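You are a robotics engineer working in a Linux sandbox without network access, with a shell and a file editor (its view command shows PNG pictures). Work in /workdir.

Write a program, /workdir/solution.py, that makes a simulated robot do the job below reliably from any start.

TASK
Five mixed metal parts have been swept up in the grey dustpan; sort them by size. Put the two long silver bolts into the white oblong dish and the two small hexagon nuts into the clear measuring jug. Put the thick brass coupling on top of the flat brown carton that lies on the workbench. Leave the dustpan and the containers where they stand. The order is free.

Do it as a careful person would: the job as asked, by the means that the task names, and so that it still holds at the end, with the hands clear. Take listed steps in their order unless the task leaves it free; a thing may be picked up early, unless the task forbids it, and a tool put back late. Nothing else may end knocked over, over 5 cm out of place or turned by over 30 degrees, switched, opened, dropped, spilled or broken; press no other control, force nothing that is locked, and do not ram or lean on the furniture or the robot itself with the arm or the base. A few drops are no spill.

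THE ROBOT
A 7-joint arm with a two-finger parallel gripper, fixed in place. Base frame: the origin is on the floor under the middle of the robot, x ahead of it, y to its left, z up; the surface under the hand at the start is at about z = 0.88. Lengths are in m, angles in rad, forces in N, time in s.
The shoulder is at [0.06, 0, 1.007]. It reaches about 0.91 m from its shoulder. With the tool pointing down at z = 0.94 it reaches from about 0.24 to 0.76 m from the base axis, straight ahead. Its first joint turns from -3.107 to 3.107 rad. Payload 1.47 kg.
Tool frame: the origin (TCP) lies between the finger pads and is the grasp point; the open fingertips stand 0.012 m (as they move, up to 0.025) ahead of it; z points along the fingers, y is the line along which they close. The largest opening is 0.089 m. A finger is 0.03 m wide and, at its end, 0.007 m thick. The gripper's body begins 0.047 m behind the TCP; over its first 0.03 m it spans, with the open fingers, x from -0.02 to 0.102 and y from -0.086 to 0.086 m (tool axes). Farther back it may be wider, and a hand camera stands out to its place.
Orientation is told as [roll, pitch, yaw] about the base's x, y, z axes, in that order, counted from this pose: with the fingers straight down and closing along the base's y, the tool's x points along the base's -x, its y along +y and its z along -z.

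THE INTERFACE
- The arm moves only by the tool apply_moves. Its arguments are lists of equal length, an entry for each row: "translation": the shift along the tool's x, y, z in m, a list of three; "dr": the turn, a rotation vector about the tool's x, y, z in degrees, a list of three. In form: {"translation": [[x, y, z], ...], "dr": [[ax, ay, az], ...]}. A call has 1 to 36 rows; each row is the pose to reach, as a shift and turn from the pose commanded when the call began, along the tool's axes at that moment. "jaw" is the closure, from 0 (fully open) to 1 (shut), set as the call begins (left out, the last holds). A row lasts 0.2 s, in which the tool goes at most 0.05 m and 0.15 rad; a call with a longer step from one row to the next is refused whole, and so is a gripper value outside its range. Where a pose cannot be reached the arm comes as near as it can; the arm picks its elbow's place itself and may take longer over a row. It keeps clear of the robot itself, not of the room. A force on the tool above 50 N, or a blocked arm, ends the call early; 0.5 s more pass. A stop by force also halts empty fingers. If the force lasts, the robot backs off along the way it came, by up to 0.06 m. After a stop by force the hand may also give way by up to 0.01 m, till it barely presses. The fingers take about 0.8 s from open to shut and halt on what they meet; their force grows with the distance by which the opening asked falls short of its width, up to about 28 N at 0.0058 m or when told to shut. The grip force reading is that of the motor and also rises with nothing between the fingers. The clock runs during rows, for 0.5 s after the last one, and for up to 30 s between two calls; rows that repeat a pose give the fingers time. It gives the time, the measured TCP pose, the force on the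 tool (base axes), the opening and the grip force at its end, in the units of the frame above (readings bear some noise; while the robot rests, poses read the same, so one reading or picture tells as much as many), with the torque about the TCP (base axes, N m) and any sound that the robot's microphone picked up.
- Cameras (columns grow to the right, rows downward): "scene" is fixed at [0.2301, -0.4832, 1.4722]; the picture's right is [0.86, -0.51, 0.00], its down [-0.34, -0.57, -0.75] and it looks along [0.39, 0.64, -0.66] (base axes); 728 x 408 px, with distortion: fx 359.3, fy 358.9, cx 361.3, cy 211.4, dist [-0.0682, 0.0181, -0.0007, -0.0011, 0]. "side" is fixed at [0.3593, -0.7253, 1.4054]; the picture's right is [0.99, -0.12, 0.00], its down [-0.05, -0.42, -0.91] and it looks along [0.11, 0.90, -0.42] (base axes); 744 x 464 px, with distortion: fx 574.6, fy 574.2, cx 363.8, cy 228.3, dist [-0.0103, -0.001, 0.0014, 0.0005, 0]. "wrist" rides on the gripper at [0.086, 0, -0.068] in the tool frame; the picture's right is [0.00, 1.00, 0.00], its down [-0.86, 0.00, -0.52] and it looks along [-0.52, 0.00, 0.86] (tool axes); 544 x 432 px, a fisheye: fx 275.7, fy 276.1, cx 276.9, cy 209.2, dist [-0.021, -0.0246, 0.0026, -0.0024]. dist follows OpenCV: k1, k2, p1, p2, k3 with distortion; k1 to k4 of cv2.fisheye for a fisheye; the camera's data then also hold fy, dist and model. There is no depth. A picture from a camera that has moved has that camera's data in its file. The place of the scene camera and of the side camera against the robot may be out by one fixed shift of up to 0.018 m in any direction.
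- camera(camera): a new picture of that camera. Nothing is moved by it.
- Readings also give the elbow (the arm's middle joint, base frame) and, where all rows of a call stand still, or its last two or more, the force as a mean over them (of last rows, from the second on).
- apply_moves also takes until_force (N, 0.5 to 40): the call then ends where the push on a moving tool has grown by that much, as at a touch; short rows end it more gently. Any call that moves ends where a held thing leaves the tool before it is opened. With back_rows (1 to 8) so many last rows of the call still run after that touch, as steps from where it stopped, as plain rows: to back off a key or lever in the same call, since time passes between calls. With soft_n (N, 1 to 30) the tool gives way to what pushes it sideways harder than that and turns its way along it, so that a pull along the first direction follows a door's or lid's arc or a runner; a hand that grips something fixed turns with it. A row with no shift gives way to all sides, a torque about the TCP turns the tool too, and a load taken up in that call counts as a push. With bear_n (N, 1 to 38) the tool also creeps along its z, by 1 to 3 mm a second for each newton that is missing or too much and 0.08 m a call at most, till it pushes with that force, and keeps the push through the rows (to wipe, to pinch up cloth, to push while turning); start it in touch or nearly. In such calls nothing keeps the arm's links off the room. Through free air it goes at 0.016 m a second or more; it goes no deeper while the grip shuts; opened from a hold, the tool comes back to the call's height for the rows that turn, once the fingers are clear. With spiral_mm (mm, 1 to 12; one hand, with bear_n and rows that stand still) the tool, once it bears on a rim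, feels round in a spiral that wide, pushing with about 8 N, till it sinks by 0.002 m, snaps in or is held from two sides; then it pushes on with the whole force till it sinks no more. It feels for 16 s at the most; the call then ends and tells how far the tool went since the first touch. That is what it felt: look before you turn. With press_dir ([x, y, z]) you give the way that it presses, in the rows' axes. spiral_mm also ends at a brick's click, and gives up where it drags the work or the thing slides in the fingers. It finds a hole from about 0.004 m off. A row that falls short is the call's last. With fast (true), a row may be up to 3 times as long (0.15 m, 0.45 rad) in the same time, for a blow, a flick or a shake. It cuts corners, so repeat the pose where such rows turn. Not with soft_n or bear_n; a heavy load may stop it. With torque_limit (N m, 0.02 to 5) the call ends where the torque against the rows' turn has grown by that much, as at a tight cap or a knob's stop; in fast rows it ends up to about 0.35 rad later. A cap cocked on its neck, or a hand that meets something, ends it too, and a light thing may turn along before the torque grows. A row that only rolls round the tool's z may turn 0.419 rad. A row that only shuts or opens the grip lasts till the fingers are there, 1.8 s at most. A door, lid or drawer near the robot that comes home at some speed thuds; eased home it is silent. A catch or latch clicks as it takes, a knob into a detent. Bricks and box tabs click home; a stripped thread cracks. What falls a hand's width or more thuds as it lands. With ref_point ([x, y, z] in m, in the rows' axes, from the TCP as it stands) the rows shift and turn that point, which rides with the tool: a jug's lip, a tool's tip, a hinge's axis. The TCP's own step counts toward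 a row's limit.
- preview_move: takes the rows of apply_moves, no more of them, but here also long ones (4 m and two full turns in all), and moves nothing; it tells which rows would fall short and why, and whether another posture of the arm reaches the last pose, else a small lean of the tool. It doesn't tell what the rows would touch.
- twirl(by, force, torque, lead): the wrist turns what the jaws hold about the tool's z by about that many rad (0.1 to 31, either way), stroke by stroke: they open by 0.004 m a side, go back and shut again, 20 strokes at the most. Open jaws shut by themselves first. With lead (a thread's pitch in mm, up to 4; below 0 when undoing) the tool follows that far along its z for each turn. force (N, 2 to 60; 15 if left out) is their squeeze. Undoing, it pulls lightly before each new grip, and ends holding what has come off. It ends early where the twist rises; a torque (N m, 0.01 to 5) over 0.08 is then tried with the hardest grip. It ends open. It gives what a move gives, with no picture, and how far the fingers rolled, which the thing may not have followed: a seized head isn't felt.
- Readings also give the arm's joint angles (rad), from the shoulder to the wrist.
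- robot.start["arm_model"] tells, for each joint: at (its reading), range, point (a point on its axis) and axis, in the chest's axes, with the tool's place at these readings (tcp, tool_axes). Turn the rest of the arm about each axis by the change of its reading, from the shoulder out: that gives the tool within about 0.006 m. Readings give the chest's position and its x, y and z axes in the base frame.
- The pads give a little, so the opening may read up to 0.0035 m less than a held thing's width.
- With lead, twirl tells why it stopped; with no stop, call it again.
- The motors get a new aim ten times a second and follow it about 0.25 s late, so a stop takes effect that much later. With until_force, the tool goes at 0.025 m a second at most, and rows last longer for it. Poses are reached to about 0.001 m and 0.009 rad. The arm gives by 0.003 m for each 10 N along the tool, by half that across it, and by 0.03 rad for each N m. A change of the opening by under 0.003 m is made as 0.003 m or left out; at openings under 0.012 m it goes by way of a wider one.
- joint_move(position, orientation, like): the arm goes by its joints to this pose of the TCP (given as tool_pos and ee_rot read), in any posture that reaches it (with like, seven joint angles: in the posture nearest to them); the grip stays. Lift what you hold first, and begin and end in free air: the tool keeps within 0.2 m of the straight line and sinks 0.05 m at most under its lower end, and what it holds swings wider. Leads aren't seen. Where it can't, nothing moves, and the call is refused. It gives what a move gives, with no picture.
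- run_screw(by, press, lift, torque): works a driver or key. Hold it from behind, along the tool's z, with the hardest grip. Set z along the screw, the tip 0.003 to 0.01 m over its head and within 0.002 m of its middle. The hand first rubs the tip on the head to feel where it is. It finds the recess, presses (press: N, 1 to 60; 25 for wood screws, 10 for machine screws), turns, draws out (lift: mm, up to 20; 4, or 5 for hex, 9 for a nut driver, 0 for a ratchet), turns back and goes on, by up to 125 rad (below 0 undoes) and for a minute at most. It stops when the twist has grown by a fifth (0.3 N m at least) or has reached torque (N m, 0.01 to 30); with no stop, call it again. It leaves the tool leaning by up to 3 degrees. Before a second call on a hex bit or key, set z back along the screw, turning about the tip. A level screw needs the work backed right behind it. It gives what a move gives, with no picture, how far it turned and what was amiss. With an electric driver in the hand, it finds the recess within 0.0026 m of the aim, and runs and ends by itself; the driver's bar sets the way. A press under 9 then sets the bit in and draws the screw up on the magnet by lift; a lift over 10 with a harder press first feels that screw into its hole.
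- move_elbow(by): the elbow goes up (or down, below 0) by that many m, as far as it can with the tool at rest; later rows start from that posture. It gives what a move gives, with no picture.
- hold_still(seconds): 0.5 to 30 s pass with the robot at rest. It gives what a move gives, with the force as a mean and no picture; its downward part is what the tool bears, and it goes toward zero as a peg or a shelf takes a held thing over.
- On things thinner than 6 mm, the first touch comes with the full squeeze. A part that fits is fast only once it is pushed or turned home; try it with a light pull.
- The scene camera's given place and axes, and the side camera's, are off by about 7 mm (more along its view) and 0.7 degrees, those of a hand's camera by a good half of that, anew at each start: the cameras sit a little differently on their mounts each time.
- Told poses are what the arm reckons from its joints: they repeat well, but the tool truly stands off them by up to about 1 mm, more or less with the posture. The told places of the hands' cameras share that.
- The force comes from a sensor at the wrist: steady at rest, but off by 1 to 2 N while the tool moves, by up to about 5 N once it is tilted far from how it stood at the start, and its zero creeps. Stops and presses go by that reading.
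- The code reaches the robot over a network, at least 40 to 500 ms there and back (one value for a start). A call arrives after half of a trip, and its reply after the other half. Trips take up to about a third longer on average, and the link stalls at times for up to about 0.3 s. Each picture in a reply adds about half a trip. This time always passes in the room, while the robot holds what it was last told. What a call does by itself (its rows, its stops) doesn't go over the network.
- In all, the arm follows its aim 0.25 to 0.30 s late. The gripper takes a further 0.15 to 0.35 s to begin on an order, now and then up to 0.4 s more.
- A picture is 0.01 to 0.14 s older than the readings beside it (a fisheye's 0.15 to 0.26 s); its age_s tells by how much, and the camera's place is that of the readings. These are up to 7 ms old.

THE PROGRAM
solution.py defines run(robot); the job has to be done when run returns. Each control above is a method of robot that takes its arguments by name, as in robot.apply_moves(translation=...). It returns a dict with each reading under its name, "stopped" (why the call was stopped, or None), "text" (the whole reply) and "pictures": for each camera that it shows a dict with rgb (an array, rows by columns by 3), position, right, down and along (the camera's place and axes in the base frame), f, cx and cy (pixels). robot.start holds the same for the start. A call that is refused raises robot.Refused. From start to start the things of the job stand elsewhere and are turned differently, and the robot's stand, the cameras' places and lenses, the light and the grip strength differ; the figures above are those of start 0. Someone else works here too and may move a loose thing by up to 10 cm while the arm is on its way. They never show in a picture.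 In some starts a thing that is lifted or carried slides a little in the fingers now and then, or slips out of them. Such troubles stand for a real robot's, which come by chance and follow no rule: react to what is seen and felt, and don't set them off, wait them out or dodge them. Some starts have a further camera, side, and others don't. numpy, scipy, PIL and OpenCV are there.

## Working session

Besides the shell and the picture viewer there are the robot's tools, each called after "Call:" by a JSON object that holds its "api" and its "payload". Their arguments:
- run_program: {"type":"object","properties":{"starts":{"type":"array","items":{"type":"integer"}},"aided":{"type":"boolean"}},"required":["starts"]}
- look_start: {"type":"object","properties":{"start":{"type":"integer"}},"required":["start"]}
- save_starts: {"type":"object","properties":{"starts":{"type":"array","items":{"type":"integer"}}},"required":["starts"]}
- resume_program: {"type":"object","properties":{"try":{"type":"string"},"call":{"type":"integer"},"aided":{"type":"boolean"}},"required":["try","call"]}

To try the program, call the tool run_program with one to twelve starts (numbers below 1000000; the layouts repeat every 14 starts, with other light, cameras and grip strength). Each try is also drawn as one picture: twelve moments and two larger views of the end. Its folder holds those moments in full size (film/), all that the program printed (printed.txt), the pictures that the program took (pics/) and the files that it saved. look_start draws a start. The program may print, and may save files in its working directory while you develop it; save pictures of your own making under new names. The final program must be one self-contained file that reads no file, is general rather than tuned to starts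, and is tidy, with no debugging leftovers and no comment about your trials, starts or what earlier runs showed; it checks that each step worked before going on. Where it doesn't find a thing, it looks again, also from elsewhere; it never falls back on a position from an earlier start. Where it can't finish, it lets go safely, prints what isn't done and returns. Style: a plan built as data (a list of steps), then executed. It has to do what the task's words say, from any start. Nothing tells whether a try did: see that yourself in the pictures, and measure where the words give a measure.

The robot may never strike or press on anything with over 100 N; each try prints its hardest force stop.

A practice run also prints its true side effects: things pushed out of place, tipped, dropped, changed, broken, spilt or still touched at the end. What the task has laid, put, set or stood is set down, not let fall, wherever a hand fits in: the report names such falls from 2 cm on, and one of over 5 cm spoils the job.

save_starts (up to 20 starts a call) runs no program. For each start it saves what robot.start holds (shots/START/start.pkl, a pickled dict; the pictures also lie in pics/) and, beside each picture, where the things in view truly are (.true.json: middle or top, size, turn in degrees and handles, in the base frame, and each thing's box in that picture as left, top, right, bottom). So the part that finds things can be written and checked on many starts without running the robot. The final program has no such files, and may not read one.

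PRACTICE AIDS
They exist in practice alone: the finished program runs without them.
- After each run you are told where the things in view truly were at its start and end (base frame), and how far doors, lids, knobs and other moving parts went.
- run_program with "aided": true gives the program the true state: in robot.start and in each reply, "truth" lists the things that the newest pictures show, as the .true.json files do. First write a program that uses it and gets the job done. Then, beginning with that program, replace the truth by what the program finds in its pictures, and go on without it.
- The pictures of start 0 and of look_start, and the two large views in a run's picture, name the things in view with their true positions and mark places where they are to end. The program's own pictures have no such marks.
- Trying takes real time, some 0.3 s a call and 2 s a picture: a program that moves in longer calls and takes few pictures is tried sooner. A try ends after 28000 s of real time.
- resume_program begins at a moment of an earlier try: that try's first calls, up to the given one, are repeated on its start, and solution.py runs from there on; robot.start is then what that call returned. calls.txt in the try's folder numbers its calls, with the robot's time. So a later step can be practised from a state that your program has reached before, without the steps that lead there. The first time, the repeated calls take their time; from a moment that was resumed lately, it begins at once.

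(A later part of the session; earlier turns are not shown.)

Call:
{"api": "run_program", "payload": {"starts": [1,4,5,10], "aided": true}}

```text
start 1: the program ran to its end; ended at 251 s after 78 calls; force stops 0; side effects: none; picture: runs/032_start1/film.png
truly, at the start (base frame, m): bolt middle [0.48, 0.031, 0.892], turned -90.0 degrees; soaking dish middle [0.753, -0.074, 0.922], turned -70.0 degrees; bolt middle [0.36, 0.031, 0.892], turned -90.0 degrees; nut middle [0.44, -0.019, 0.888], turned -90.0 degrees; measuring jug middle [0.486, -0.256, 0.952], turned -7.0 degrees; nut middle [0.41, 0.051, 0.888], turned -90.0 degrees; brass coupling middle [0.39, -0.019, 0.898], turned -90.0 degrees; water panel carton middle [0.551, 0.441, 0.905], turned 0.0 degrees; tuck tongue middle [0.385, 0.441, 0.927], turned to -0.0 degrees (shut 0.0, open 95.0); carton flap middle [0.377, 0.441, 0.904], turned to -0.0 degrees (shut 0.0, open 170.0); dustpan middle [0.42, 0.069, 0.912], turned -90.0 degrees
truly, at the end (base frame, m): bolt middle [0.758, -0.016, 0.891], turned -149.0 degrees; soaking dish middle [0.756, -0.073, 0.922], turned -71.0 degrees; bolt middle [0.768, -0.037, 0.892], turned -156.0 degrees; nut middle [0.44, -0.019, 0.888], turned -90.0 degrees; measuring jug middle [0.486, -0.256, 0.952], turned -7.0 degrees; nut middle [0.41, 0.051, 0.888], turned -90.0 degrees; brass coupling middle [0.39, -0.019, 0.898], turned -90.0 degrees; water panel carton middle [0.551, 0.441, 0.905], turned 0.0 degrees; dustpan middle [0.42, 0.069, 0.912], turned -90.0 degrees; hose clip middle [0.32, -0.219, 0.886], turned -90.0 degrees
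truly, parts that move: tuck tongue turns from 0 (shut) to 95 (open) degrees: -0 at the start, -0 to -0 on the way, -0 at the end; carton flap turns from 0 (shut) to 170 (open) degrees: -0 at the start, -0 to -0 on the way, -0 at the end; humidity dial turns from 0 (shut) to 270 (open) degrees: 0 at the start, 0 to 0 on the way, 0 at the end; power switch turns from 0 (shut) to 70 (open) degrees: 0 at the start, 0 to 0 on the way, 0 at the end; blower switch turns from 0 (shut) to 70 (open) degrees: 0 at the start, 0 to 0 on the way, 0 at the end; water valve lever turns from 0 (shut) to 90 (open) degrees: 0 at the start, 0 to 0 on the way, 0 at the end
regripped 0.036 0.0096
lower False 0.037 0.0096
lower True -0.0 0.0096
regripped 0.028 0.01
lower True 0.01 0.01
all five parts are sorted

start 4: the program ran to its end; ended at 291 s after 103 calls; force stops 0; side effects: none; picture: runs/032_start4/film.png
truly, at the start (base frame, m): bolt middle [0.48, -0.013, 0.892], turned -90.0 degrees; soaking dish middle [0.76, -0.115, 0.922], turned 40.0 degrees; bolt middle [0.36, -0.013, 0.892], turned -90.0 degrees; nut middle [0.44, -0.063, 0.888], turned -90.0 degrees; measuring jug middle [0.365, -0.39, 0.952], turned 92.0 degrees; nut middle [0.41, 0.007, 0.888], turned -90.0 degrees; brass coupling middle [0.39, -0.063, 0.898], turned -90.0 degrees; water panel carton middle [0.551, 0.397, 0.905], turned 0.0 degrees; tuck tongue middle [0.385, 0.397, 0.927], turned to -0.0 degrees (shut 0.0, open 95.0); carton flap middle [0.377, 0.397, 0.904], turned to -0.0 degrees (shut 0.0, open 170.0); dustpan middle [0.42, 0.025, 0.912], turned -90.0 degrees
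truly, at the end (base frame, m): bolt middle [0.728, -0.15, 0.892], turned 42.0 degrees; soaking dish middle [0.767, -0.122, 0.922], turned 38.0 degrees; bolt middle [0.808, -0.118, 0.891], turned 131.0 degrees; nut middle [0.441, -0.06, 0.888], turned -89.0 degrees; measuring jug middle [0.365, -0.39, 0.952], turned 92.0 degrees; nut middle [0.41, 0.009, 0.888], turned -89.0 degrees; brass coupling middle [0.391, -0.061, 0.898], turned -89.0 degrees; water panel carton middle [0.551, 0.397, 0.905], turned 0.0 degrees; dustpan middle [0.42, 0.027, 0.912], turned -89.0 degrees; hose clip middle [0.32, -0.263, 0.886], turned -90.0 degrees; power switch middle [0.664, -0.395, 1.126], turned to 0.0 degrees (shut 0.0, open 70.0); humidity dial middle [0.665, -0.435, 1.228], turned to 0.0 degrees (shut 0.0, open 270.0)
truly, parts that move: tuck tongue turns from 0 (shut) to 95 (open) degrees: -0 at the start, -0 to -0 on the way, -0 at the end; carton flap turns from 0 (shut) to 170 (open) degrees: -0 at the start, -0 to -0 on the way, -0 at the end; humidity dial turns from 0 (shut) to 270 (open) degrees: 0 at the start, 0 to 0 on the way, 0 at the end; power switch turns from 0 (shut) to 70 (open) degrees: 0 at the start, 0 to 0 on the way, 0 at the end; blower switch turns from 0 (shut) to 70 (open) degrees: 0 at the start, 0 to 0 on the way, 0 at the end; water valve lever turns from 0 (shut) to 90 (open) degrees: 0 at the start, 0 to 0 on the way, 0 at the end
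regripped 0.036 0.0095
bolt: the part slipped from the fingers
bolt: the part slipped from the fingers
lower True 0.003 0.0571
regripped 0.028 0.0095
lower True 0.001 0.0095
all five parts are sorted

start 5: the program ran to its end; ended at 253 s after 84 calls; force stops 0; side effects: none; picture: runs/032_start5/film.png
truly, at the start (base frame, m): bolt middle [0.58, 0.12, 0.892], turned -90.0 degrees; soaking dish middle [0.755, 0.143, 0.922], turned 96.0 degrees; bolt middle [0.46, 0.12, 0.892], turned -90.0 degrees; nut middle [0.54, 0.07, 0.888], turned -90.0 degrees; measuring jug middle [0.489, -0.312, 0.952], turned -11.0 degrees; nut middle [0.51, 0.14, 0.888], turned -90.0 degrees; brass coupling middle [0.49, 0.07, 0.898], turned -90.0 degrees; water panel carton middle [0.651, 0.53, 0.905], turned 0.0 degrees
truly, at the end (base frame, m): bolt middle [0.761, 0.144, 0.893], turned -173.0 degrees; soaking dish middle [0.763, 0.143, 0.922], turned 98.0 degrees; bolt middle [0.794, 0.088, 0.891], turned -166.0 degrees; nut middle [0.54, 0.07, 0.888], turned -90.0 degrees; measuring jug middle [0.489, -0.312, 0.952], turned -11.0 degrees; nut middle [0.51, 0.14, 0.888], turned -90.0 degrees; brass coupling middle [0.49, 0.07, 0.898], turned -90.0 degrees; water panel carton middle [0.651, 0.53, 0.905], turned 0.0 degrees; dustpan middle [0.52, 0.158, 0.912], turned -90.0 degrees; hose clip middle [0.42, -0.13, 0.886], turned -90.0 degrees
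truly, parts that move: humidity dial turns from 0 (shut) to 270 (open) degrees: 0 at the start, 0 to 0 on the way, 0 at the end; power switch turns from 0 (shut) to 70 (open) degrees: 0 at the start, 0 to 0 on the way, 0 at the end; blower switch turns from 0 (shut) to 70 (open) degrees: 0 at the start, 0 to 0 on the way, 0 at the end; water valve lever turns from 0 (shut) to 90 (open) degrees: 0 at the start, 0 to 0 on the way, 0 at the end; tuck tongue turns from 0 (shut) to 95 (open) degrees: -0 at the start, -0 to -0 on the way, -0 at the end; carton flap turns from 0 (shut) to 170 (open) degrees: -0 at the start, -0 to -0 on the way, -0 at the end
regripped 0.036 0.0096
bolt: the part slipped from the fingers
lower True 0.003 0.0096
regripped 0.028 0.0096
lower True -0.002 0.0096
all five parts are sorted

start 10: the program ran to its end; ended at 182 s after 69 calls; force stops 0; side effects: none; picture: runs/032_start10/film.png
truly, at the start (base frame, m): bolt middle [0.48, -0.034, 0.892], turned -90.0 degrees; soaking dish middle [0.722, -0.177, 0.922], turned 87.0 degrees; bolt middle [0.36, -0.034, 0.892], turned -90.0 degrees; nut middle [0.44, -0.084, 0.888], turned -90.0 degrees; measuring jug middle [0.509, -0.3, 0.952], turned -174.0 degrees; nut middle [0.41, -0.014, 0.888], turned -90.0 degrees; brass coupling middle [0.39, -0.084, 0.898], turned -90.0 degrees; water panel carton middle [0.551, 0.376, 0.905], turned 0.0 degrees
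truly, at the end (base frame, m): bolt middle [0.704, -0.172, 0.89], turned -19.0 degrees; soaking dish middle [0.722, -0.177, 0.922], turned 87.0 degrees; bolt middle [0.706, -0.102, 0.893], turned -8.0 degrees; nut middle [0.44, -0.084, 0.888], turned -90.0 degrees; measuring jug middle [0.509, -0.3, 0.952], turned -174.0 degrees; nut middle [0.41, -0.014, 0.888], turned -90.0 degrees; brass coupling middle [0.39, -0.084, 0.898], turned -90.0 degrees; water panel carton middle [0.551, 0.376, 0.905], turned 0.0 degrees; dustpan middle [0.42, 0.004, 0.912], turned -90.0 degrees; hose clip middle [0.32, -0.284, 0.886], turned -90.0 degrees; power switch middle [0.664, -0.445, 1.126], turned to 0.0 degrees (shut 0.0, open 70.0)
truly, parts that move: carton flap turns from 0 (shut) to 170 (open) degrees: -0 at the start, -0 to -0 on the way, -0 at the end; humidity dial turns from 0 (shut) to 270 (open) degrees: 0 at the start, 0 to 0 on the way, 0 at the end; power switch turns from 0 (shut) to 70 (open) degrees: 0 at the start, 0 to 0 on the way, 0 at the end; blower switch turns from 0 (shut) to 70 (open) degrees: 0 at the start, 0 to 0 on the way, 0 at the end; water valve lever turns from 0 (shut) to 90 (open) degrees: 0 at the start, 0 to 0 on the way, 0 at the end
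regripped 0.036 0.0096
lower True 0.005 0.0096
regripped 0.028 0.0096
lower True 0.001 0.0096
all five parts are sorted
```

```bash
cd /workdir && cp dev/sol.py solution.py && diff dev/sol_v2.py solution.py
```

```text
934c934,935
<         if HELD_GAPS[kind][0] < arm.gap < min(HELD_GAPS[kind][1], grasp.width + 0.01):
---
>         excess = 0.005 if self.failures(part) == 1 else 0.01      # a bolt caught by its head is taken only at a second go
>         if HELD_GAPS[kind][0] < arm.gap < min(HELD_GAPS[kind][1], grasp.width + excess):
945c946
<         raise Mishap(f'the fingers did not close on the {kind} alone')
---
>         raise Mishap(f'the fingers got no proper hold of the {kind}')
```

Call:
{"api": "run_program", "payload": {"starts": [200,201,202,203,204,205,206,207,208,209,210,211]}}

```text
start 200: the program ran to its end; ended at 292 s after 113 calls; force stops 0; side effects: none; picture: runs/033_start200/film.png
truly, at the start (base frame, m): bolt middle [0.48, -0.013, 0.892], turned -90.0 degrees; soaking dish middle [0.76, -0.115, 0.922], turned 40.0 degrees; bolt middle [0.36, -0.013, 0.892], turned -90.0 degrees; nut middle [0.44, -0.063, 0.888], turned -90.0 degrees; measuring jug middle [0.365, -0.39, 0.952], turned 92.0 degrees; nut middle [0.41, 0.007, 0.888], turned -90.0 degrees; brass coupling middle [0.39, -0.063, 0.898], turned -90.0 degrees; water panel carton middle [0.551, 0.397, 0.905], turned 0.0 degrees; hose clip middle [0.32, -0.263, 0.886], turned -90.0 degrees
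truly, at the end (base frame, m): bolt middle [0.715, -0.169, 0.893], turned -50.0 degrees; soaking dish middle [0.76, -0.115, 0.922], turned 40.0 degrees; bolt middle [0.749, -0.141, 0.893], turned -53.0 degrees; nut middle [0.368, -0.405, 0.896], turned -180.0 degrees; measuring jug middle [0.365, -0.39, 0.952], turned 92.0 degrees; nut middle [0.37, -0.405, 0.888], turned 178.0 degrees; brass coupling middle [0.547, 0.391, 0.944], turned 0.0 degrees; water panel carton middle [0.551, 0.397, 0.905], turned 0.0 degrees; dustpan middle [0.42, 0.025, 0.912], turned -90.0 degrees; hose clip middle [0.32, -0.263, 0.886], turned -90.0 degrees; power switch middle [0.664, -0.395, 1.126], turned to 0.0 degrees (shut 0.0, open 70.0); humidity dial middle [0.665, -0.435, 1.228], turned to 0.0 degrees (shut 0.0, open 270.0)
truly, parts that move: humidity dial turns from 0 (shut) to 270 (open) degrees: 0 at the start, 0 to 0 on the way, 0 at the end; power switch turns from 0 (shut) to 70 (open) degrees: 0 at the start, 0 to 0 on the way, 0 at the end; blower switch turns from 0 (shut) to 70 (open) degrees: 0 at the start, 0 to 0 on the way, 0 at the end; water valve lever turns from 0 (shut) to 90 (open) degrees: 0 at the start, 0 to 0 on the way, 0 at the end; tuck tongue turns from 0 (shut) to 95 (open) degrees: -0 at the start, -0 to -0 on the way, -0 at the end; carton flap turns from 0 (shut) to 170 (open) degrees: -0 at the start, -0 to -0 on the way, -0 at the end; humidifier door turns from 0 (shut) to 112 (open) degrees: 0.1 at the start, 0.1 to 0.1 on the way, 0.1 at the end
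all five parts are sorted

start 201: the program ran to its end; ended at 315 s after 112 calls; force stops 0; side effects: none; picture: runs/033_start201/film.png
truly, at the start (base frame, m): bolt middle [0.58, 0.12, 0.892], turned -90.0 degrees; soaking dish middle [0.755, 0.143, 0.922], turned 96.0 degrees; bolt middle [0.46, 0.12, 0.892], turned -90.0 degrees; nut middle [0.54, 0.07, 0.888], turned -90.0 degrees; measuring jug middle [0.489, -0.312, 0.952], turned -11.0 degrees; nut middle [0.51, 0.14, 0.888], turned -90.0 degrees; brass coupling middle [0.49, 0.07, 0.898], turned -90.0 degrees; water panel carton middle [0.651, 0.53, 0.905], turned 0.0 degrees; power switch middle [0.664, -0.395, 1.126], turned to 0.0 degrees (shut 0.0, open 70.0); humidity dial middle [0.665, -0.435, 1.228], turned to 0.0 degrees (shut 0.0, open 270.0); hose clip middle [0.42, -0.13, 0.886], turned -90.0 degrees; water valve lever middle [0.556, -0.425, 0.945], turned to 0.0 degrees (shut 0.0, open 90.0); blower switch middle [0.664, -0.475, 1.126], turned to 0.0 degrees (shut 0.0, open 70.0)
truly, at the end (base frame, m): bolt middle [0.774, 0.07, 0.893], turned -176.0 degrees; soaking dish middle [0.755, 0.143, 0.922], turned 96.0 degrees; bolt middle [0.752, 0.138, 0.892], turned -177.0 degrees; nut middle [0.448, -0.318, 0.892], turned 15.0 degrees; measuring jug middle [0.489, -0.312, 0.952], turned -11.0 degrees; nut middle [0.488, -0.274, 0.888], turned 172.0 degrees; brass coupling middle [0.588, 0.498, 0.944], turned -87.0 degrees; water panel carton middle [0.651, 0.53, 0.905], turned 0.0 degrees; dustpan middle [0.52, 0.158, 0.912], turned -90.0 degrees; hose clip middle [0.42, -0.13, 0.886], turned -90.0 degrees
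truly, parts that move: power switch turns from 0 (shut) to 70 (open) degrees: 0 at the start, 0 to 0 on the way, 0 at the end; humidity dial turns from 0 (shut) to 270 (open) degrees: 0 at the start, 0 to 0 on the way, 0 at the end; water valve lever turns from 0 (shut) to 90 (open) degrees: 0 at the start, 0 to 0 on the way, 0 at the end; blower switch turns from 0 (shut) to 70 (open) degrees: 0 at the start, 0 to 0 on the way, 0 at the end; tuck tongue turns from 0 (shut) to 95 (open) degrees: -0 at the start, -0 to -0 on the way, -0 at the end; carton flap turns from 0 (shut) to 170 (open) degrees: -0 at the start, -0 to -0 on the way, -0 at the end
all five parts are sorted

start 202: the program ran to its end; ended at 417 s after 159 calls; force stops 0; side effects: none; picture: runs/033_start202/film.png
truly, at the start (base frame, m): bolt middle [0.242, 0.437, 0.892], turned -45.0 degrees; soaking dish middle [0.632, 0.487, 0.922], turned -142.0 degrees; bolt middle [0.157, 0.352, 0.892], turned -45.0 degrees; nut middle [0.249, 0.373, 0.888], turned -45.0 degrees; measuring jug middle [0.507, -0.024, 0.952], turned 97.0 degrees; nut middle [0.178, 0.402, 0.888], turned -45.0 degrees; brass coupling middle [0.213, 0.338, 0.898], turned -45.0 degrees; water panel carton middle [0.002, 0.777, 0.905], turned 45.0 degrees; tuck tongue middle [-0.115, 0.66, 0.927], turned to -0.0 degrees (shut 0.0, open 95.0); carton flap middle [-0.121, 0.654, 0.904], turned to -0.0 degrees (shut 0.0, open 170.0); dustpan middle [0.172, 0.421, 0.912], turned -45.0 degrees
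truly, at the end (base frame, m): bolt middle [0.61, 0.473, 0.889], turned -52.0 degrees; soaking dish middle [0.632, 0.487, 0.922], turned -142.0 degrees; bolt middle [0.639, 0.51, 0.889], turned -52.0 degrees; nut middle [0.515, -0.031, 0.888], turned -118.0 degrees; measuring jug middle [0.507, -0.024, 0.952], turned 97.0 degrees; nut middle [0.544, -0.039, 0.892], turned 1.0 degrees; brass coupling middle [-0.007, 0.719, 0.944], turned -130.0 degrees; water panel carton middle [0.002, 0.777, 0.905], turned 45.0 degrees; dustpan middle [0.172, 0.421, 0.912], turned -45.0 degrees; hose clip middle [0.305, 0.147, 0.886], turned -45.0 degrees
truly, parts that move: tuck tongue turns from 0 (shut) to 95 (open) degrees: -0 at the start, -0 to -0 on the way, -0 at the end; carton flap turns from 0 (shut) to 170 (open) degrees: -0 at the start, -0 to -0 on the way, -0 at the end; humidity dial turns from 0 (shut) to 270 (open) degrees: 0 at the start, 0 to 0 on the way, 0 at the end; power switch turns from 0 (shut) to 70 (open) degrees: 0 at the start, 0 to 0 on the way, 0 at the end; blower switch turns from 0 (shut) to 70 (open) degrees: 0 at the start, 0 to 0 on the way, 0 at the end; water valve lever turns from 0 (shut) to 90 (open) degrees: 0 at the start, 0 to 0 on the way, 0 at the end; humidifier door turns from 0 (shut) to 112 (open) degrees: 0.1 at the start, 0.1 to 0.1 on the way, 0.1 at the end
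bolt: the part slipped from the fingers
bolt: the part slipped from the fingers
all five parts are sorted

start 203: the program ran to its end; ended at 301 s after 113 calls; force stops 0; side effects: none; picture: runs/033_start203/film.png
truly, at the start (base frame, m): bolt middle [0.53, 0.119, 0.892], turned -90.0 degrees; soaking dish middle [0.692, -0.024, 0.922], turned -88.0 degrees; bolt middle [0.41, 0.119, 0.892], turned -90.0 degrees; nut middle [0.49, 0.069, 0.888], turned -90.0 degrees; measuring jug middle [0.473, -0.435, 0.952], turned -71.0 degrees; nut middle [0.46, 0.139, 0.888], turned -90.0 degrees; brass coupling middle [0.44, 0.069, 0.898], turned -90.0 degrees; water panel carton middle [0.601, 0.529, 0.905], turned 0.0 degrees; dustpan middle [0.47, 0.157, 0.912], turned -90.0 degrees; hose clip middle [0.37, -0.131, 0.886], turned -90.0 degrees
truly, at the end (base frame, m): bolt middle [0.704, 0.022, 0.893], turned -178.0 degrees; soaking dish middle [0.692, -0.024, 0.922], turned -88.0 degrees; bolt middle [0.704, -0.025, 0.893], turned 179.0 degrees; nut middle [0.479, -0.44, 0.888], turned 116.0 degrees; measuring jug middle [0.473, -0.435, 0.952], turned -71.0 degrees; nut middle [0.452, -0.414, 0.888], turned 172.0 degrees; brass coupling middle [0.559, 0.493, 0.944], turned -91.0 degrees; water panel carton middle [0.601, 0.529, 0.905], turned 0.0 degrees; dustpan middle [0.47, 0.157, 0.912], turned -90.0 degrees; hose clip middle [0.37, -0.131, 0.886], turned -90.0 degrees
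truly, parts that move: humidity dial turns from 0 (shut) to 270 (open) degrees: 0 at the start, 0 to 0 on the way, 0 at the end; power switch turns from 0 (shut) to 70 (open) degrees: 0 at the start, 0 to 0 on the way, 0 at the end; tuck tongue turns from 0 (shut) to 95 (open) degrees: -0 at the start, -0 to -0 on the way, -0 at the end; carton flap turns from 0 (shut) to 170 (open) degrees: -0 at the start, -0 to -0 on the way, -0 at the end; water valve lever turns from 0 (shut) to 90 (open) degrees: 0 at the start, 0 to 0 on the way, 0 at the end; blower switch turns from 0 (shut) to 70 (open) degrees: 0 at the start, 0 to 0 on the way, 0 at the end; humidifier door turns from 0 (shut) to 112 (open) degrees: 0.1 at the start, 0.1 to 0.1 on the way, 0.1 at the end
all five parts are sorted

start 204: the simulator could not run this start; take another

start 205: the program ran to its end; ended at 276 s after 112 calls; force stops 0; side effects: none; picture: runs/033_start205/film.png
truly, at the start (base frame, m): bolt middle [0.48, -0.029, 0.892], turned -90.0 degrees; soaking dish middle [0.666, -0.084, 0.922], turned 101.0 degrees; bolt middle [0.36, -0.029, 0.892], turned -90.0 degrees; nut middle [0.44, -0.079, 0.888], turned -90.0 degrees; measuring jug middle [0.463, -0.368, 0.952], turned 36.0 degrees; nut middle [0.41, -0.009, 0.888], turned -90.0 degrees; brass coupling middle [0.39, -0.079, 0.898], turned -90.0 degrees; water panel carton middle [0.551, 0.381, 0.905], turned 0.0 degrees; tuck tongue middle [0.385, 0.381, 0.927], turned to -0.0 degrees (shut 0.0, open 95.0); carton flap middle [0.377, 0.381, 0.904], turned to -0.0 degrees (shut 0.0, open 170.0); dustpan middle [0.42, 0.009, 0.912], turned -90.0 degrees
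truly, at the end (base frame, m): bolt middle [0.675, -0.029, 0.893], turned 10.0 degrees; soaking dish middle [0.666, -0.084, 0.922], turned 101.0 degrees; bolt middle [0.677, -0.078, 0.893], turned 9.0 degrees; nut middle [0.423, -0.363, 0.888], turned 129.0 degrees; measuring jug middle [0.463, -0.368, 0.952], turned 36.0 degrees; nut middle [0.451, -0.376, 0.888], turned -142.0 degrees; brass coupling middle [0.562, 0.381, 0.944], turned 0.0 degrees; water panel carton middle [0.551, 0.381, 0.905], turned 0.0 degrees; dustpan middle [0.42, 0.009, 0.912], turned -90.0 degrees; hose clip middle [0.32, -0.279, 0.886], turned -90.0 degrees
truly, parts that move: tuck tongue turns from 0 (shut) to 95 (open) degrees: -0 at the start, -0 to -0 on the way, -0 at the end; carton flap turns from 0 (shut) to 170 (open) degrees: -0 at the start, -0 to -0 on the way, -0 at the end; power switch turns from 0 (shut) to 70 (open) degrees: 0 at the start, 0 to 0 on the way, 0 at the end; blower switch turns from 0 (shut) to 70 (open) degrees: 0 at the start, 0 to 0 on the way, 0 at the end; water valve lever turns from 0 (shut) to 90 (open) degrees: 0 at the start, 0 to 0 on the way, 0 at the end; humidity dial turns from 0 (shut) to 270 (open) degrees: 0 at the start, 0 to 0 on the way, 0 at the end; humidifier door turns from 0 (shut) to 112 (open) degrees: 0.1 at the start, 0.1 to 0.1 on the way, 0.1 at the end
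all five parts are sorted

start 206: the program ran to its end; ended at 401 s after 160 calls; force stops 0; side effects: none; picture: runs/033_start206/film.png
truly, at the start (base frame, m): bolt middle [0.48, -0.034, 0.892], turned -90.0 degrees; soaking dish middle [0.722, -0.177, 0.922], turned 87.0 degrees; bolt middle [0.36, -0.034, 0.892], turned -90.0 degrees; nut middle [0.44, -0.084, 0.888], turned -90.0 degrees; measuring jug middle [0.509, -0.3, 0.952], turned -174.0 degrees; nut middle [0.41, -0.014, 0.888], turned -90.0 degrees; brass coupling middle [0.39, -0.084, 0.898], turned -90.0 degrees; water panel carton middle [0.551, 0.376, 0.905], turned 0.0 degrees; dustpan middle [0.42, 0.004, 0.912], turned -90.0 degrees
truly, at the end (base frame, m): bolt middle [0.739, -0.114, 0.893], turned -5.0 degrees; soaking dish middle [0.722, -0.177, 0.922], turned 87.0 degrees; bolt middle [0.721, -0.184, 0.893], turned -5.0 degrees; nut middle [0.518, -0.3, 0.888], turned -73.0 degrees; measuring jug middle [0.51, -0.299, 0.952], turned -174.0 degrees; nut middle [0.545, -0.303, 0.888], turned 28.0 degrees; brass coupling middle [0.551, 0.37, 0.943], turned 89.0 degrees; water panel carton middle [0.551, 0.376, 0.905], turned 0.0 degrees; dustpan middle [0.422, 0.004, 0.912], turned -90.0 degrees; hose clip middle [0.32, -0.284, 0.886], turned -90.0 degrees; power switch middle [0.664, -0.445, 1.126], turned to 0.0 degrees (shut 0.0, open 70.0)
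truly, parts that move: tuck tongue turns from 0 (shut) to 95 (open) degrees: -0 at the start, -0 to -0 on the way, -0 at the end; carton flap turns from 0 (shut) to 170 (open) degrees: -0 at the start, -0 to -0 on the way, -0 at the end; humidity dial turns from 0 (shut) to 270 (open) degrees: 0 at the start, 0 to 0 on the way, 0 at the end; power switch turns from 0 (shut) to 70 (open) degrees: 0 at the start, 0 to 0 on the way, 0 at the end; blower switch turns from 0 (shut) to 70 (open) degrees: 0 at the start, 0 to 0 on the way, 0 at the end; water valve lever turns from 0 (shut) to 90 (open) degrees: 0 at the start, 0 to 0 on the way, 0 at the end
coupling: the part slipped from the fingers
nut: the part slipped from the fingers
all five parts are sorted

start 207: the program ran to its end; ended at 394 s after 155 calls; force stops 0; side effects: none; picture: runs/033_start207/film.png
truly, at the start (base frame, m): bolt middle [0.438, 0.07, 0.892], turned -90.0 degrees; soaking dish middle [0.68, 0.166, 0.922], turned 19.0 degrees; bolt middle [0.318, 0.07, 0.892], turned -90.0 degrees; nut middle [0.398, 0.02, 0.888], turned -90.0 degrees; measuring jug middle [0.513, -0.167, 0.952], turned 7.0 degrees; nut middle [0.368, 0.09, 0.888], turned -90.0 degrees; brass coupling middle [0.348, 0.02, 0.898], turned -90.0 degrees; water panel carton middle [0.509, 0.48, 0.905], turned 0.0 degrees; hose clip middle [0.278, -0.18, 0.886], turned -90.0 degrees
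truly, at the end (base frame, m): bolt middle [0.655, 0.171, 0.893], turned -73.0 degrees; soaking dish middle [0.68, 0.166, 0.922], turned 19.0 degrees; bolt middle [0.613, 0.155, 0.893], turned -73.0 degrees; nut middle [0.501, -0.168, 0.888], turned -82.0 degrees; measuring jug middle [0.513, -0.167, 0.952], turned 7.0 degrees; nut middle [0.502, -0.168, 0.896], turned -130.0 degrees; brass coupling middle [0.478, 0.48, 0.944], turned -90.0 degrees; water panel carton middle [0.509, 0.48, 0.905], turned 0.0 degrees; dustpan middle [0.379, 0.108, 0.912], turned -90.0 degrees; hose clip middle [0.278, -0.18, 0.886], turned -90.0 degrees
truly, parts that move: humidity dial turns from 0 (shut) to 270 (open) degrees: 0 at the start, 0 to 0 on the way, 0 at the end; power switch turns from 0 (shut) to 70 (open) degrees: 0 at the start, 0 to 0 on the way, 0 at the end; blower switch turns from 0 (shut) to 70 (open) degrees: 0 at the start, 0 to 0 on the way, 0 at the end; tuck tongue turns from 0 (shut) to 95 (open) degrees: -0 at the start, -0 to -0 on the way, -0 at the end; carton flap turns from 0 (shut) to 170 (open) degrees: -0 at the start, -0 to -0 on the way, -0 at the end; water valve lever turns from 0 (shut) to 90 (open) degrees: 0 at the start, 0 to 0 on the way, 0 at the end
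nut: the part slipped from the fingers
nut: the part slipped from the fingers
all five parts are sorted

start 208: the program ran to its end; ended at 290 s after 112 calls; force stops 0; side effects: none; picture: runs/033_start208/film.png
truly, at the start (base frame, m): bolt middle [0.475, 0.12, 0.892], turned -90.0 degrees; soaking dish middle [0.734, -0.097, 0.922], turned -8.0 degrees; bolt middle [0.355, 0.12, 0.892], turned -90.0 degrees; nut middle [0.435, 0.07, 0.888], turned -90.0 degrees; measuring jug middle [0.48, -0.125, 0.952], turned 80.0 degrees; nut middle [0.405, 0.14, 0.888], turned -90.0 degrees; brass coupling middle [0.385, 0.07, 0.898], turned -90.0 degrees; water panel carton middle [0.546, 0.53, 0.905], turned 0.0 degrees; dustpan middle [0.415, 0.158, 0.912], turned -90.0 degrees
truly, at the end (base frame, m): bolt middle [0.714, -0.082, 0.893], turned -99.0 degrees; soaking dish middle [0.734, -0.097, 0.922], turned -8.0 degrees; bolt middle [0.669, -0.076, 0.893], turned -98.0 degrees; nut middle [0.477, -0.141, 0.888], turned -151.0 degrees; measuring jug middle [0.48, -0.125, 0.952], turned 80.0 degrees; nut middle [0.48, -0.121, 0.888], turned 40.0 degrees; brass coupling middle [0.487, 0.502, 0.944], turned -91.0 degrees; water panel carton middle [0.546, 0.53, 0.905], turned 0.0 degrees; dustpan middle [0.417, 0.158, 0.912], turned -90.0 degrees; hose clip middle [0.315, -0.13, 0.886], turned -90.0 degrees
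truly, parts that move: tuck tongue turns from 0 (shut) to 95 (open) degrees: -0 at the start, -0 to -0 on the way, -0 at the end; carton flap turns from 0 (shut) to 170 (open) degrees: -0 at the start, -0 to -0 on the way, -0 at the end; humidity dial turns from 0 (shut) to 270 (open) degrees: 0 at the start, 0 to 0 on the way, 0 at the end; power switch turns from 0 (shut) to 70 (open) degrees: 0 at the start, 0 to 0 on the way, 0 at the end; blower switch turns from 0 (shut) to 70 (open) degrees: 0 at the start, 0 to 0 on the way, 0 at the end; water valve lever turns from 0 (shut) to 90 (open) degrees: 0 at the start, 0 to 0 on the way, 0 at the end
all five parts are sorted

start 209: the program ran to its end; ended at 363 s after 131 calls; force stops 0; side effects: none; picture: runs/033_start209/film.png
truly, at the start (base frame, m): bolt middle [0.613, 0.12, 0.892], turned -90.0 degrees; soaking dish middle [0.81, 0.131, 0.922], turned -101.0 degrees; bolt middle [0.493, 0.12, 0.892], turned -90.0 degrees; nut middle [0.573, 0.07, 0.888], turned -90.0 degrees; measuring jug middle [0.427, -0.301, 0.952], turned 162.0 degrees; nut middle [0.543, 0.14, 0.888], turned -90.0 degrees; brass coupling middle [0.523, 0.07, 0.898], turned -90.0 degrees; water panel carton middle [0.684, 0.53, 0.905], turned 0.0 degrees; hose clip middle [0.453, -0.13, 0.886], turned -90.0 degrees; dustpan middle [0.553, 0.158, 0.912], turned -90.0 degrees
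truly, at the end (base frame, m): bolt middle [0.793, 0.058, 0.892], turned 164.0 degrees; soaking dish middle [0.81, 0.131, 0.922], turned -101.0 degrees; bolt middle [0.816, 0.098, 0.892], turned 159.0 degrees; nut middle [0.438, -0.301, 0.888], turned -162.0 degrees; measuring jug middle [0.427, -0.301, 0.952], turned 162.0 degrees; nut middle [0.434, -0.282, 0.892], turned -46.0 degrees; brass coupling middle [0.62, 0.491, 0.944], turned 4.0 degrees; water panel carton middle [0.684, 0.53, 0.905], turned 0.0 degrees; dustpan middle [0.553, 0.158, 0.912], turned -90.0 degrees; hose clip middle [0.453, -0.13, 0.886], turned -90.0 degrees
truly, parts that move: humidity dial turns from 0 (shut) to 270 (open) degrees: 0 at the start, 0 to 0 on the way, 0 at the end; power switch turns from 0 (shut) to 70 (open) degrees: 0 at the start, 0 to 0 on the way, 0 at the end; blower switch turns from 0 (shut) to 70 (open) degrees: 0 at the start, 0 to 0 on the way, 0 at the end; water valve lever turns from 0 (shut) to 90 (open) degrees: 0 at the start, 0 to 0 on the way, 0 at the end; carton flap turns from 0 (shut) to 170 (open) degrees: -0 at the start, -0 to -0 on the way, -0 at the end; tuck tongue turns from 0 (shut) to 95 (open) degrees: -0 at the start, -0 to -0 on the way, -0 at the end
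coupling: the fingers met something beside the coupling
all five parts are sorted

start 210: the program ran to its end; ended at 313 s after 119 calls; force stops 0; side effects: none; picture: runs/033_start210/film.png
truly, at the start (base frame, m): bolt middle [0.431, 0.12, 0.892], turned -90.0 degrees; soaking dish middle [0.672, 0.144, 0.922], turned -133.0 degrees; bolt middle [0.311, 0.12, 0.892], turned -90.0 degrees; nut middle [0.391, 0.07, 0.888], turned -90.0 degrees; measuring jug middle [0.571, -0.218, 0.952], turned -78.0 degrees; nut middle [0.361, 0.14, 0.888], turned -90.0 degrees; brass coupling middle [0.341, 0.07, 0.898], turned -90.0 degrees; water panel carton middle [0.502, 0.53, 0.905], turned 0.0 degrees; dustpan middle [0.371, 0.158, 0.912], turned -90.0 degrees
truly, at the end (base frame, m): bolt middle [0.616, 0.101, 0.893], turned -44.0 degrees; soaking dish middle [0.672, 0.144, 0.922], turned -133.0 degrees; bolt middle [0.659, 0.148, 0.893], turned -45.0 degrees; nut middle [0.57, -0.198, 0.896], turned -124.0 degrees; measuring jug middle [0.571, -0.218, 0.952], turned -78.0 degrees; nut middle [0.568, -0.203, 0.888], turned -115.0 degrees; brass coupling middle [0.443, 0.502, 0.944], turned -90.0 degrees; water panel carton middle [0.502, 0.53, 0.905], turned 0.0 degrees; dustpan middle [0.371, 0.158, 0.912], turned -90.0 degrees; hose clip middle [0.271, -0.13, 0.886], turned -90.0 degrees
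truly, parts that move: carton flap turns from 0 (shut) to 170 (open) degrees: -0 at the start, -0 to -0 on the way, -0 at the end; humidity dial turns from 0 (shut) to 270 (open) degrees: 0 at the start, 0 to 0 on the way, 0 at the end; power switch turns from 0 (shut) to 70 (open) degrees: 0 at the start, 0 to 0 on the way, 0 at the end; blower switch turns from 0 (shut) to 70 (open) degrees: 0 at the start, 0 to 0 on the way, 0 at the end; water valve lever turns from 0 (shut) to 90 (open) degrees: 0 at the start, 0 to 0 on the way, 0 at the end
all five parts are sorted

start 211: the program ran to its end; ended at 294 s after 112 calls; force stops 0; side effects: none; picture: runs/033_start211/film.png
truly, at the start (base frame, m): bolt middle [0.48, 0.031, 0.892], turned -90.0 degrees; soaking dish middle [0.753, -0.074, 0.922], turned -70.0 degrees; bolt middle [0.36, 0.031, 0.892], turned -90.0 degrees; nut middle [0.44, -0.019, 0.888], turned -90.0 degrees; measuring jug middle [0.486, -0.256, 0.952], turned -7.0 degrees; nut middle [0.41, 0.051, 0.888], turned -90.0 degrees; brass coupling middle [0.39, -0.019, 0.898], turned -90.0 degrees; water panel carton middle [0.551, 0.441, 0.905], turned 0.0 degrees; carton flap middle [0.377, 0.441, 0.904], turned to -0.0 degrees (shut 0.0, open 170.0); dustpan middle [0.42, 0.069, 0.912], turned -90.0 degrees
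truly, at the end (base frame, m): bolt middle [0.762, -0.072, 0.893], turned -161.0 degrees; soaking dish middle [0.753, -0.074, 0.922], turned -70.0 degrees; bolt middle [0.741, -0.005, 0.893], turned -160.0 degrees; nut middle [0.472, -0.253, 0.888], turned -100.0 degrees; measuring jug middle [0.486, -0.256, 0.952], turned -7.0 degrees; nut middle [0.435, -0.263, 0.888], turned 35.0 degrees; brass coupling middle [0.534, 0.406, 0.944], turned -89.0 degrees; water panel carton middle [0.551, 0.441, 0.905], turned 0.0 degrees; dustpan middle [0.42, 0.069, 0.912], turned -90.0 degrees; hose clip middle [0.32, -0.219, 0.886], turned -90.0 degrees
truly, parts that move: carton flap turns from 0 (shut) to 170 (open) degrees: -0 at the start, -0 to -0 on the way, -0 at the end; tuck tongue turns from 0 (shut) to 95 (open) degrees: -0 at the start, -0 to -0 on the way, -0 at the end; humidity dial turns from 0 (shut) to 270 (open) degrees: 0 at the start, 0 to 0 on the way, 0 at the end; power switch turns from 0 (shut) to 70 (open) degrees: 0 at the start, 0 to 0 on the way, 0 at the end; blower switch turns from 0 (shut) to 70 (open) degrees: 0 at the start, 0 to 0 on the way, 0 at the end; water valve lever turns from 0 (shut) to 90 (open) degrees: 0 at the start, 0 to 0 on the way, 0 at the end
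all five parts are sorted
```

```bash
cd /workdir; ls -d runs/*start106 runs/*start120 runs/*start204 2>&1; ls runs/*start204 2>/dev/null; tail -3 runs/011_start8/calls.txt; cat runs/011_start8/printed.txt | tail -5
```

```text
ls: cannot access 'runs/*start106': No such file or directory
ls: cannot access 'runs/*start120': No such file or directory
ls: cannot access 'runs/*start204': No such file or directory
182 548.0 s camera
183 550.6 s joint_move
184 551.0 s camera
nut: the part slipped from the fingers
nut: the part slipped from the fingers
all five parts are sorted
JUDGE ok
calls 178 pics 47 time 541.5 fake 3
```

Call:
{"api": "look_start", "payload": {"start": 204}}

```text
start 204: the simulator could not run this start; take another
```

Call:
{"api": "run_program", "payload": {"starts": [22,36,50,64]}}

```text
start 22: the program ran to its end; ended at 367 s after 147 calls; force stops 0; side effects: none; picture: runs/035_start22/film.png
truly, at the start (base frame, m): bolt middle [0.43, -0.046, 0.892], turned -90.0 degrees; soaking dish middle [0.734, -0.113, 0.922], turned -96.0 degrees; bolt middle [0.31, -0.046, 0.892], turned -90.0 degrees; nut middle [0.39, -0.096, 0.888], turned -90.0 degrees; measuring jug middle [0.438, -0.485, 0.952], turned -13.0 degrees; nut middle [0.36, -0.026, 0.888], turned -90.0 degrees; brass coupling middle [0.34, -0.096, 0.898], turned -90.0 degrees; water panel carton middle [0.501, 0.364, 0.905], turned 0.0 degrees; dustpan middle [0.371, -0.008, 0.912], turned -90.0 degrees
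truly, at the end (base frame, m): bolt middle [0.748, -0.078, 0.893], turned -7.0 degrees; soaking dish middle [0.734, -0.113, 0.922], turned -96.0 degrees; bolt middle [0.747, -0.125, 0.893], turned -7.0 degrees; nut middle [0.416, -0.479, 0.896], turned -93.0 degrees; measuring jug middle [0.438, -0.485, 0.952], turned -13.0 degrees; nut middle [0.422, -0.478, 0.888], turned -72.0 degrees; brass coupling middle [0.512, 0.356, 0.944], turned 0.0 degrees; water panel carton middle [0.501, 0.364, 0.905], turned 0.0 degrees; dustpan middle [0.371, -0.008, 0.912], turned -90.0 degrees; power switch middle [0.614, -0.395, 1.126], turned to 0.0 degrees (shut 0.0, open 70.0); humidity dial middle [0.615, -0.435, 1.228], turned to 0.0 degrees (shut 0.0, open 270.0); hose clip middle [0.27, -0.296, 0.886], turned -90.0 degrees; water valve lever middle [0.506, -0.425, 0.945], turned to 0.0 degrees (shut 0.0, open 90.0); blower switch middle [0.614, -0.475, 1.126], turned to 0.0 degrees (shut 0.0, open 70.0)
truly, parts that move: humidity dial turns from 0 (shut) to 270 (open) degrees: 0 at the start, 0 to 0 on the way, 0 at the end; power switch turns from 0 (shut) to 70 (open) degrees: 0 at the start, 0 to 0 on the way, 0 at the end; blower switch turns from 0 (shut) to 70 (open) degrees: 0 at the start, 0 to 0 on the way, 0 at the end; water valve lever turns from 0 (shut) to 90 (open) degrees: 0 at the start, 0 to 0 on the way, 0 at the end; carton flap turns from 0 (shut) to 170 (open) degrees: -0 at the start, -0 to -0 on the way, -0 at the end; humidifier door turns from 0 (shut) to 112 (open) degrees: 0.1 at the start, 0.1 to 0.1 on the way, 0.1 at the end
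coupling: the part slipped from the fingers
all five parts are sorted

start 36: the program ran to its end; ended at 316 s after 123 calls; force stops 0; side effects: none; picture: runs/035_start36/film.png
truly, at the start (base frame, m): bolt middle [0.43, -0.046, 0.892], turned -90.0 degrees; soaking dish middle [0.734, -0.113, 0.922], turned -96.0 degrees; bolt middle [0.31, -0.046, 0.892], turned -90.0 degrees; nut middle [0.39, -0.096, 0.888], turned -90.0 degrees; measuring jug middle [0.438, -0.485, 0.952], turned -13.0 degrees; nut middle [0.36, -0.026, 0.888], turned -90.0 degrees; brass coupling middle [0.34, -0.096, 0.898], turned -90.0 degrees; water panel carton middle [0.501, 0.364, 0.905], turned 0.0 degrees; dustpan middle [0.371, -0.008, 0.912], turned -90.0 degrees
truly, at the end (base frame, m): bolt middle [0.745, -0.087, 0.893], turned -8.0 degrees; soaking dish middle [0.734, -0.113, 0.922], turned -96.0 degrees; bolt middle [0.742, -0.129, 0.893], turned -7.0 degrees; nut middle [0.425, -0.487, 0.888], turned -144.0 degrees; measuring jug middle [0.438, -0.485, 0.952], turned -13.0 degrees; nut middle [0.426, -0.49, 0.896], turned 174.0 degrees; brass coupling middle [0.521, 0.362, 0.944], turned 0.0 degrees; water panel carton middle [0.501, 0.364, 0.905], turned 0.0 degrees; dustpan middle [0.37, -0.008, 0.912], turned -90.0 degrees; power switch middle [0.614, -0.395, 1.126], turned to 0.0 degrees (shut 0.0, open 70.0); humidity dial middle [0.615, -0.435, 1.228], turned to 0.0 degrees (shut 0.0, open 270.0); hose clip middle [0.27, -0.296, 0.886], turned -90.0 degrees; water valve lever middle [0.506, -0.425, 0.945], turned to 0.0 degrees (shut 0.0, open 90.0); blower switch middle [0.614, -0.475, 1.126], turned to 0.0 degrees (shut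 0.0, open 70.0)
truly, parts that move: humidity dial turns from 0 (shut) to 270 (open) degrees: 0 at the start, 0 to 0 on the way, 0 at the end; power switch turns from 0 (shut) to 70 (open) degrees: 0 at the start, 0 to 0 on the way, 0 at the end; blower switch turns from 0 (shut) to 70 (open) degrees: 0 at the start, 0 to 0 on the way, 0 at the end; water valve lever turns from 0 (shut) to 90 (open) degrees: 0 at the start, 0 to 0 on the way, 0 at the end; tuck tongue turns from 0 (shut) to 95 (open) degrees: -0 at the start, -0 to -0 on the way, -0 at the end; carton flap turns from 0 (shut) to 170 (open) degrees: -0 at the start, -0 to -0 on the way, -0 at the end; humidifier door turns from 0 (shut) to 112 (open) degrees: 0.1 at the start, 0.1 to 0.1 on the way, 0.1 at the end
all five parts are sorted

start 50: the program ran to its end; ended at 370 s after 128 calls; force stops 0; side effects: none; picture: runs/035_start50/film.png
truly, at the start (base frame, m): bolt middle [0.43, -0.046, 0.892], turned -90.0 degrees; soaking dish middle [0.734, -0.113, 0.922], turned -96.0 degrees; bolt middle [0.31, -0.046, 0.892], turned -90.0 degrees; nut middle [0.39, -0.096, 0.888], turned -90.0 degrees; measuring jug middle [0.438, -0.485, 0.952], turned -13.0 degrees; nut middle [0.36, -0.026, 0.888], turned -90.0 degrees; brass coupling middle [0.34, -0.096, 0.898], turned -90.0 degrees; water panel carton middle [0.501, 0.364, 0.905], turned 0.0 degrees; power switch middle [0.614, -0.395, 1.126], turned to 0.0 degrees (shut 0.0, open 70.0); humidity dial middle [0.615, -0.435, 1.228], turned to 0.0 degrees (shut 0.0, open 270.0); dustpan middle [0.371, -0.008, 0.912], turned -90.0 degrees; blower switch middle [0.614, -0.475, 1.126], turned to 0.0 degrees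 (shut 0.0, open 70.0); water valve lever middle [0.506, -0.425, 0.945], turned to 0.0 degrees (shut 0.0, open 90.0); hose clip middle [0.27, -0.296, 0.886], turned -90.0 degrees
truly, at the end (base frame, m): bolt middle [0.744, -0.146, 0.893], turned -7.0 degrees; soaking dish middle [0.734, -0.113, 0.922], turned -96.0 degrees; bolt middle [0.748, -0.096, 0.893], turned -7.0 degrees; nut middle [0.425, -0.478, 0.888], turned -63.0 degrees; measuring jug middle [0.438, -0.485, 0.952], turned -13.0 degrees; nut middle [0.426, -0.454, 0.888], turned 115.0 degrees; brass coupling middle [0.51, 0.359, 0.944], turned 90.0 degrees; water panel carton middle [0.501, 0.364, 0.905], turned 0.0 degrees; dustpan middle [0.371, -0.008, 0.912], turned -90.0 degrees; power switch middle [0.614, -0.395, 1.126], turned to 0.0 degrees (shut 0.0, open 70.0); humidity dial middle [0.615, -0.435, 1.228], turned to 0.0 degrees (shut 0.0, open 270.0); hose clip middle [0.27, -0.296, 0.886], turned -90.0 degrees; water valve lever middle [0.506, -0.425, 0.945], turned to 0.0 degrees (shut 0.0, open 90.0); blower switch middle [0.614, -0.475, 1.126], turned to 0.0 degrees (shut 0.0, open 70.0)
truly, parts that move: power switch turns from 0 (shut) to 70 (open) degrees: 0 at the start, 0 to 0 on the way, 0 at the end; humidity dial turns from 0 (shut) to 270 (open) degrees: 0 at the start, 0 to 0 on the way, 0 at the end; blower switch turns from 0 (shut) to 70 (open) degrees: 0 at the start, 0 to 0 on the way, 0 at the end; water valve lever turns from 0 (shut) to 90 (open) degrees: 0 at the start, 0 to 0 on the way, 0 at the end; carton flap turns from 0 (shut) to 170 (open) degrees: -0 at the start, -0 to -0 on the way, -0 at the end; humidifier door turns from 0 (shut) to 112 (open)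 degrees: 0.1 at the start, 0.1 to 0.1 on the way, 0.1 at the end
all five parts are sorted

start 64: the program ran to its end; ended at 345 s after 135 calls; force stops 0; side effects: none; picture: runs/035_start64/film.png
truly, at the start (base frame, m): bolt middle [0.432, -0.049, 0.892], turned -91.0 degrees; soaking dish middle [0.734, -0.113, 0.922], turned -96.0 degrees; bolt middle [0.313, -0.049, 0.892], turned -90.0 degrees; nut middle [0.392, -0.099, 0.888], turned -90.0 degrees; measuring jug middle [0.438, -0.485, 0.952], turned -13.0 degrees; nut middle [0.363, -0.029, 0.888], turned -90.0 degrees; brass coupling middle [0.342, -0.099, 0.898], turned -90.0 degrees; water panel carton middle [0.501, 0.364, 0.905], turned 0.0 degrees; dustpan middle [0.375, -0.013, 0.912], turned -90.0 degrees; hose clip middle [0.27, -0.296, 0.886], turned -90.0 degrees; humidity dial middle [0.615, -0.435, 1.228], turned to 0.0 degrees (shut 0.0, open 270.0); power switch middle [0.614, -0.395, 1.126], turned to 0.0 degrees (shut 0.0, open 70.0)
truly, at the end (base frame, m): bolt middle [0.742, -0.093, 0.893], turned -7.0 degrees; soaking dish middle [0.734, -0.113, 0.922], turned -96.0 degrees; bolt middle [0.747, -0.16, 0.893], turned -95.0 degrees; nut middle [0.423, -0.481, 0.888], turned -174.0 degrees; measuring jug middle [0.438, -0.485, 0.952], turned -13.0 degrees; nut middle [0.425, -0.484, 0.896], turned -17.0 degrees; brass coupling middle [0.524, 0.357, 0.944], turned 0.0 degrees; water panel carton middle [0.501, 0.364, 0.905], turned 0.0 degrees; dustpan middle [0.379, -0.013, 0.912], turned -89.0 degrees; power switch middle [0.614, -0.395, 1.126], turned to 0.0 degrees (shut 0.0, open 70.0); humidity dial middle [0.615, -0.435, 1.228], turned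 to 0.0 degrees (shut 0.0, open 270.0); hose clip middle [0.27, -0.296, 0.886], turned -90.0 degrees; water valve lever middle [0.506, -0.425, 0.945], turned to 0.0 degrees (shut 0.0, open 90.0); blower switch middle [0.614, -0.475, 1.126], turned to 0.0 degrees (shut 0.0, open 70.0)
truly, parts that move: humidity dial turns from 0 (shut) to 270 (open) degrees: 0 at the start, 0 to 0 on the way, 0 at the end; power switch turns from 0 (shut) to 70 (open) degrees: 0 at the start, 0 to 0 on the way, 0 at the end; blower switch turns from 0 (shut) to 70 (open) degrees: 0 at the start, 0 to 0 on the way, 0 at the end; water valve lever turns from 0 (shut) to 90 (open) degrees: 0 at the start, 0 to 0 on the way, 0 at the end; tuck tongue turns from 0 (shut) to 95 (open) degrees: -0 at the start, -0 to -0 on the way, -0 at the end; carton flap turns from 0 (shut) to 170 (open) degrees: -0 at the start, -0 to -0 on the way, -0 at the end; humidifier door turns from 0 (shut) to 112 (open) degrees: 0.1 at the start, 0.1 to 0.1 on the way, 0.1 at the end
bolt: the fingers got no proper hold of the bolt
all five parts are sorted
```

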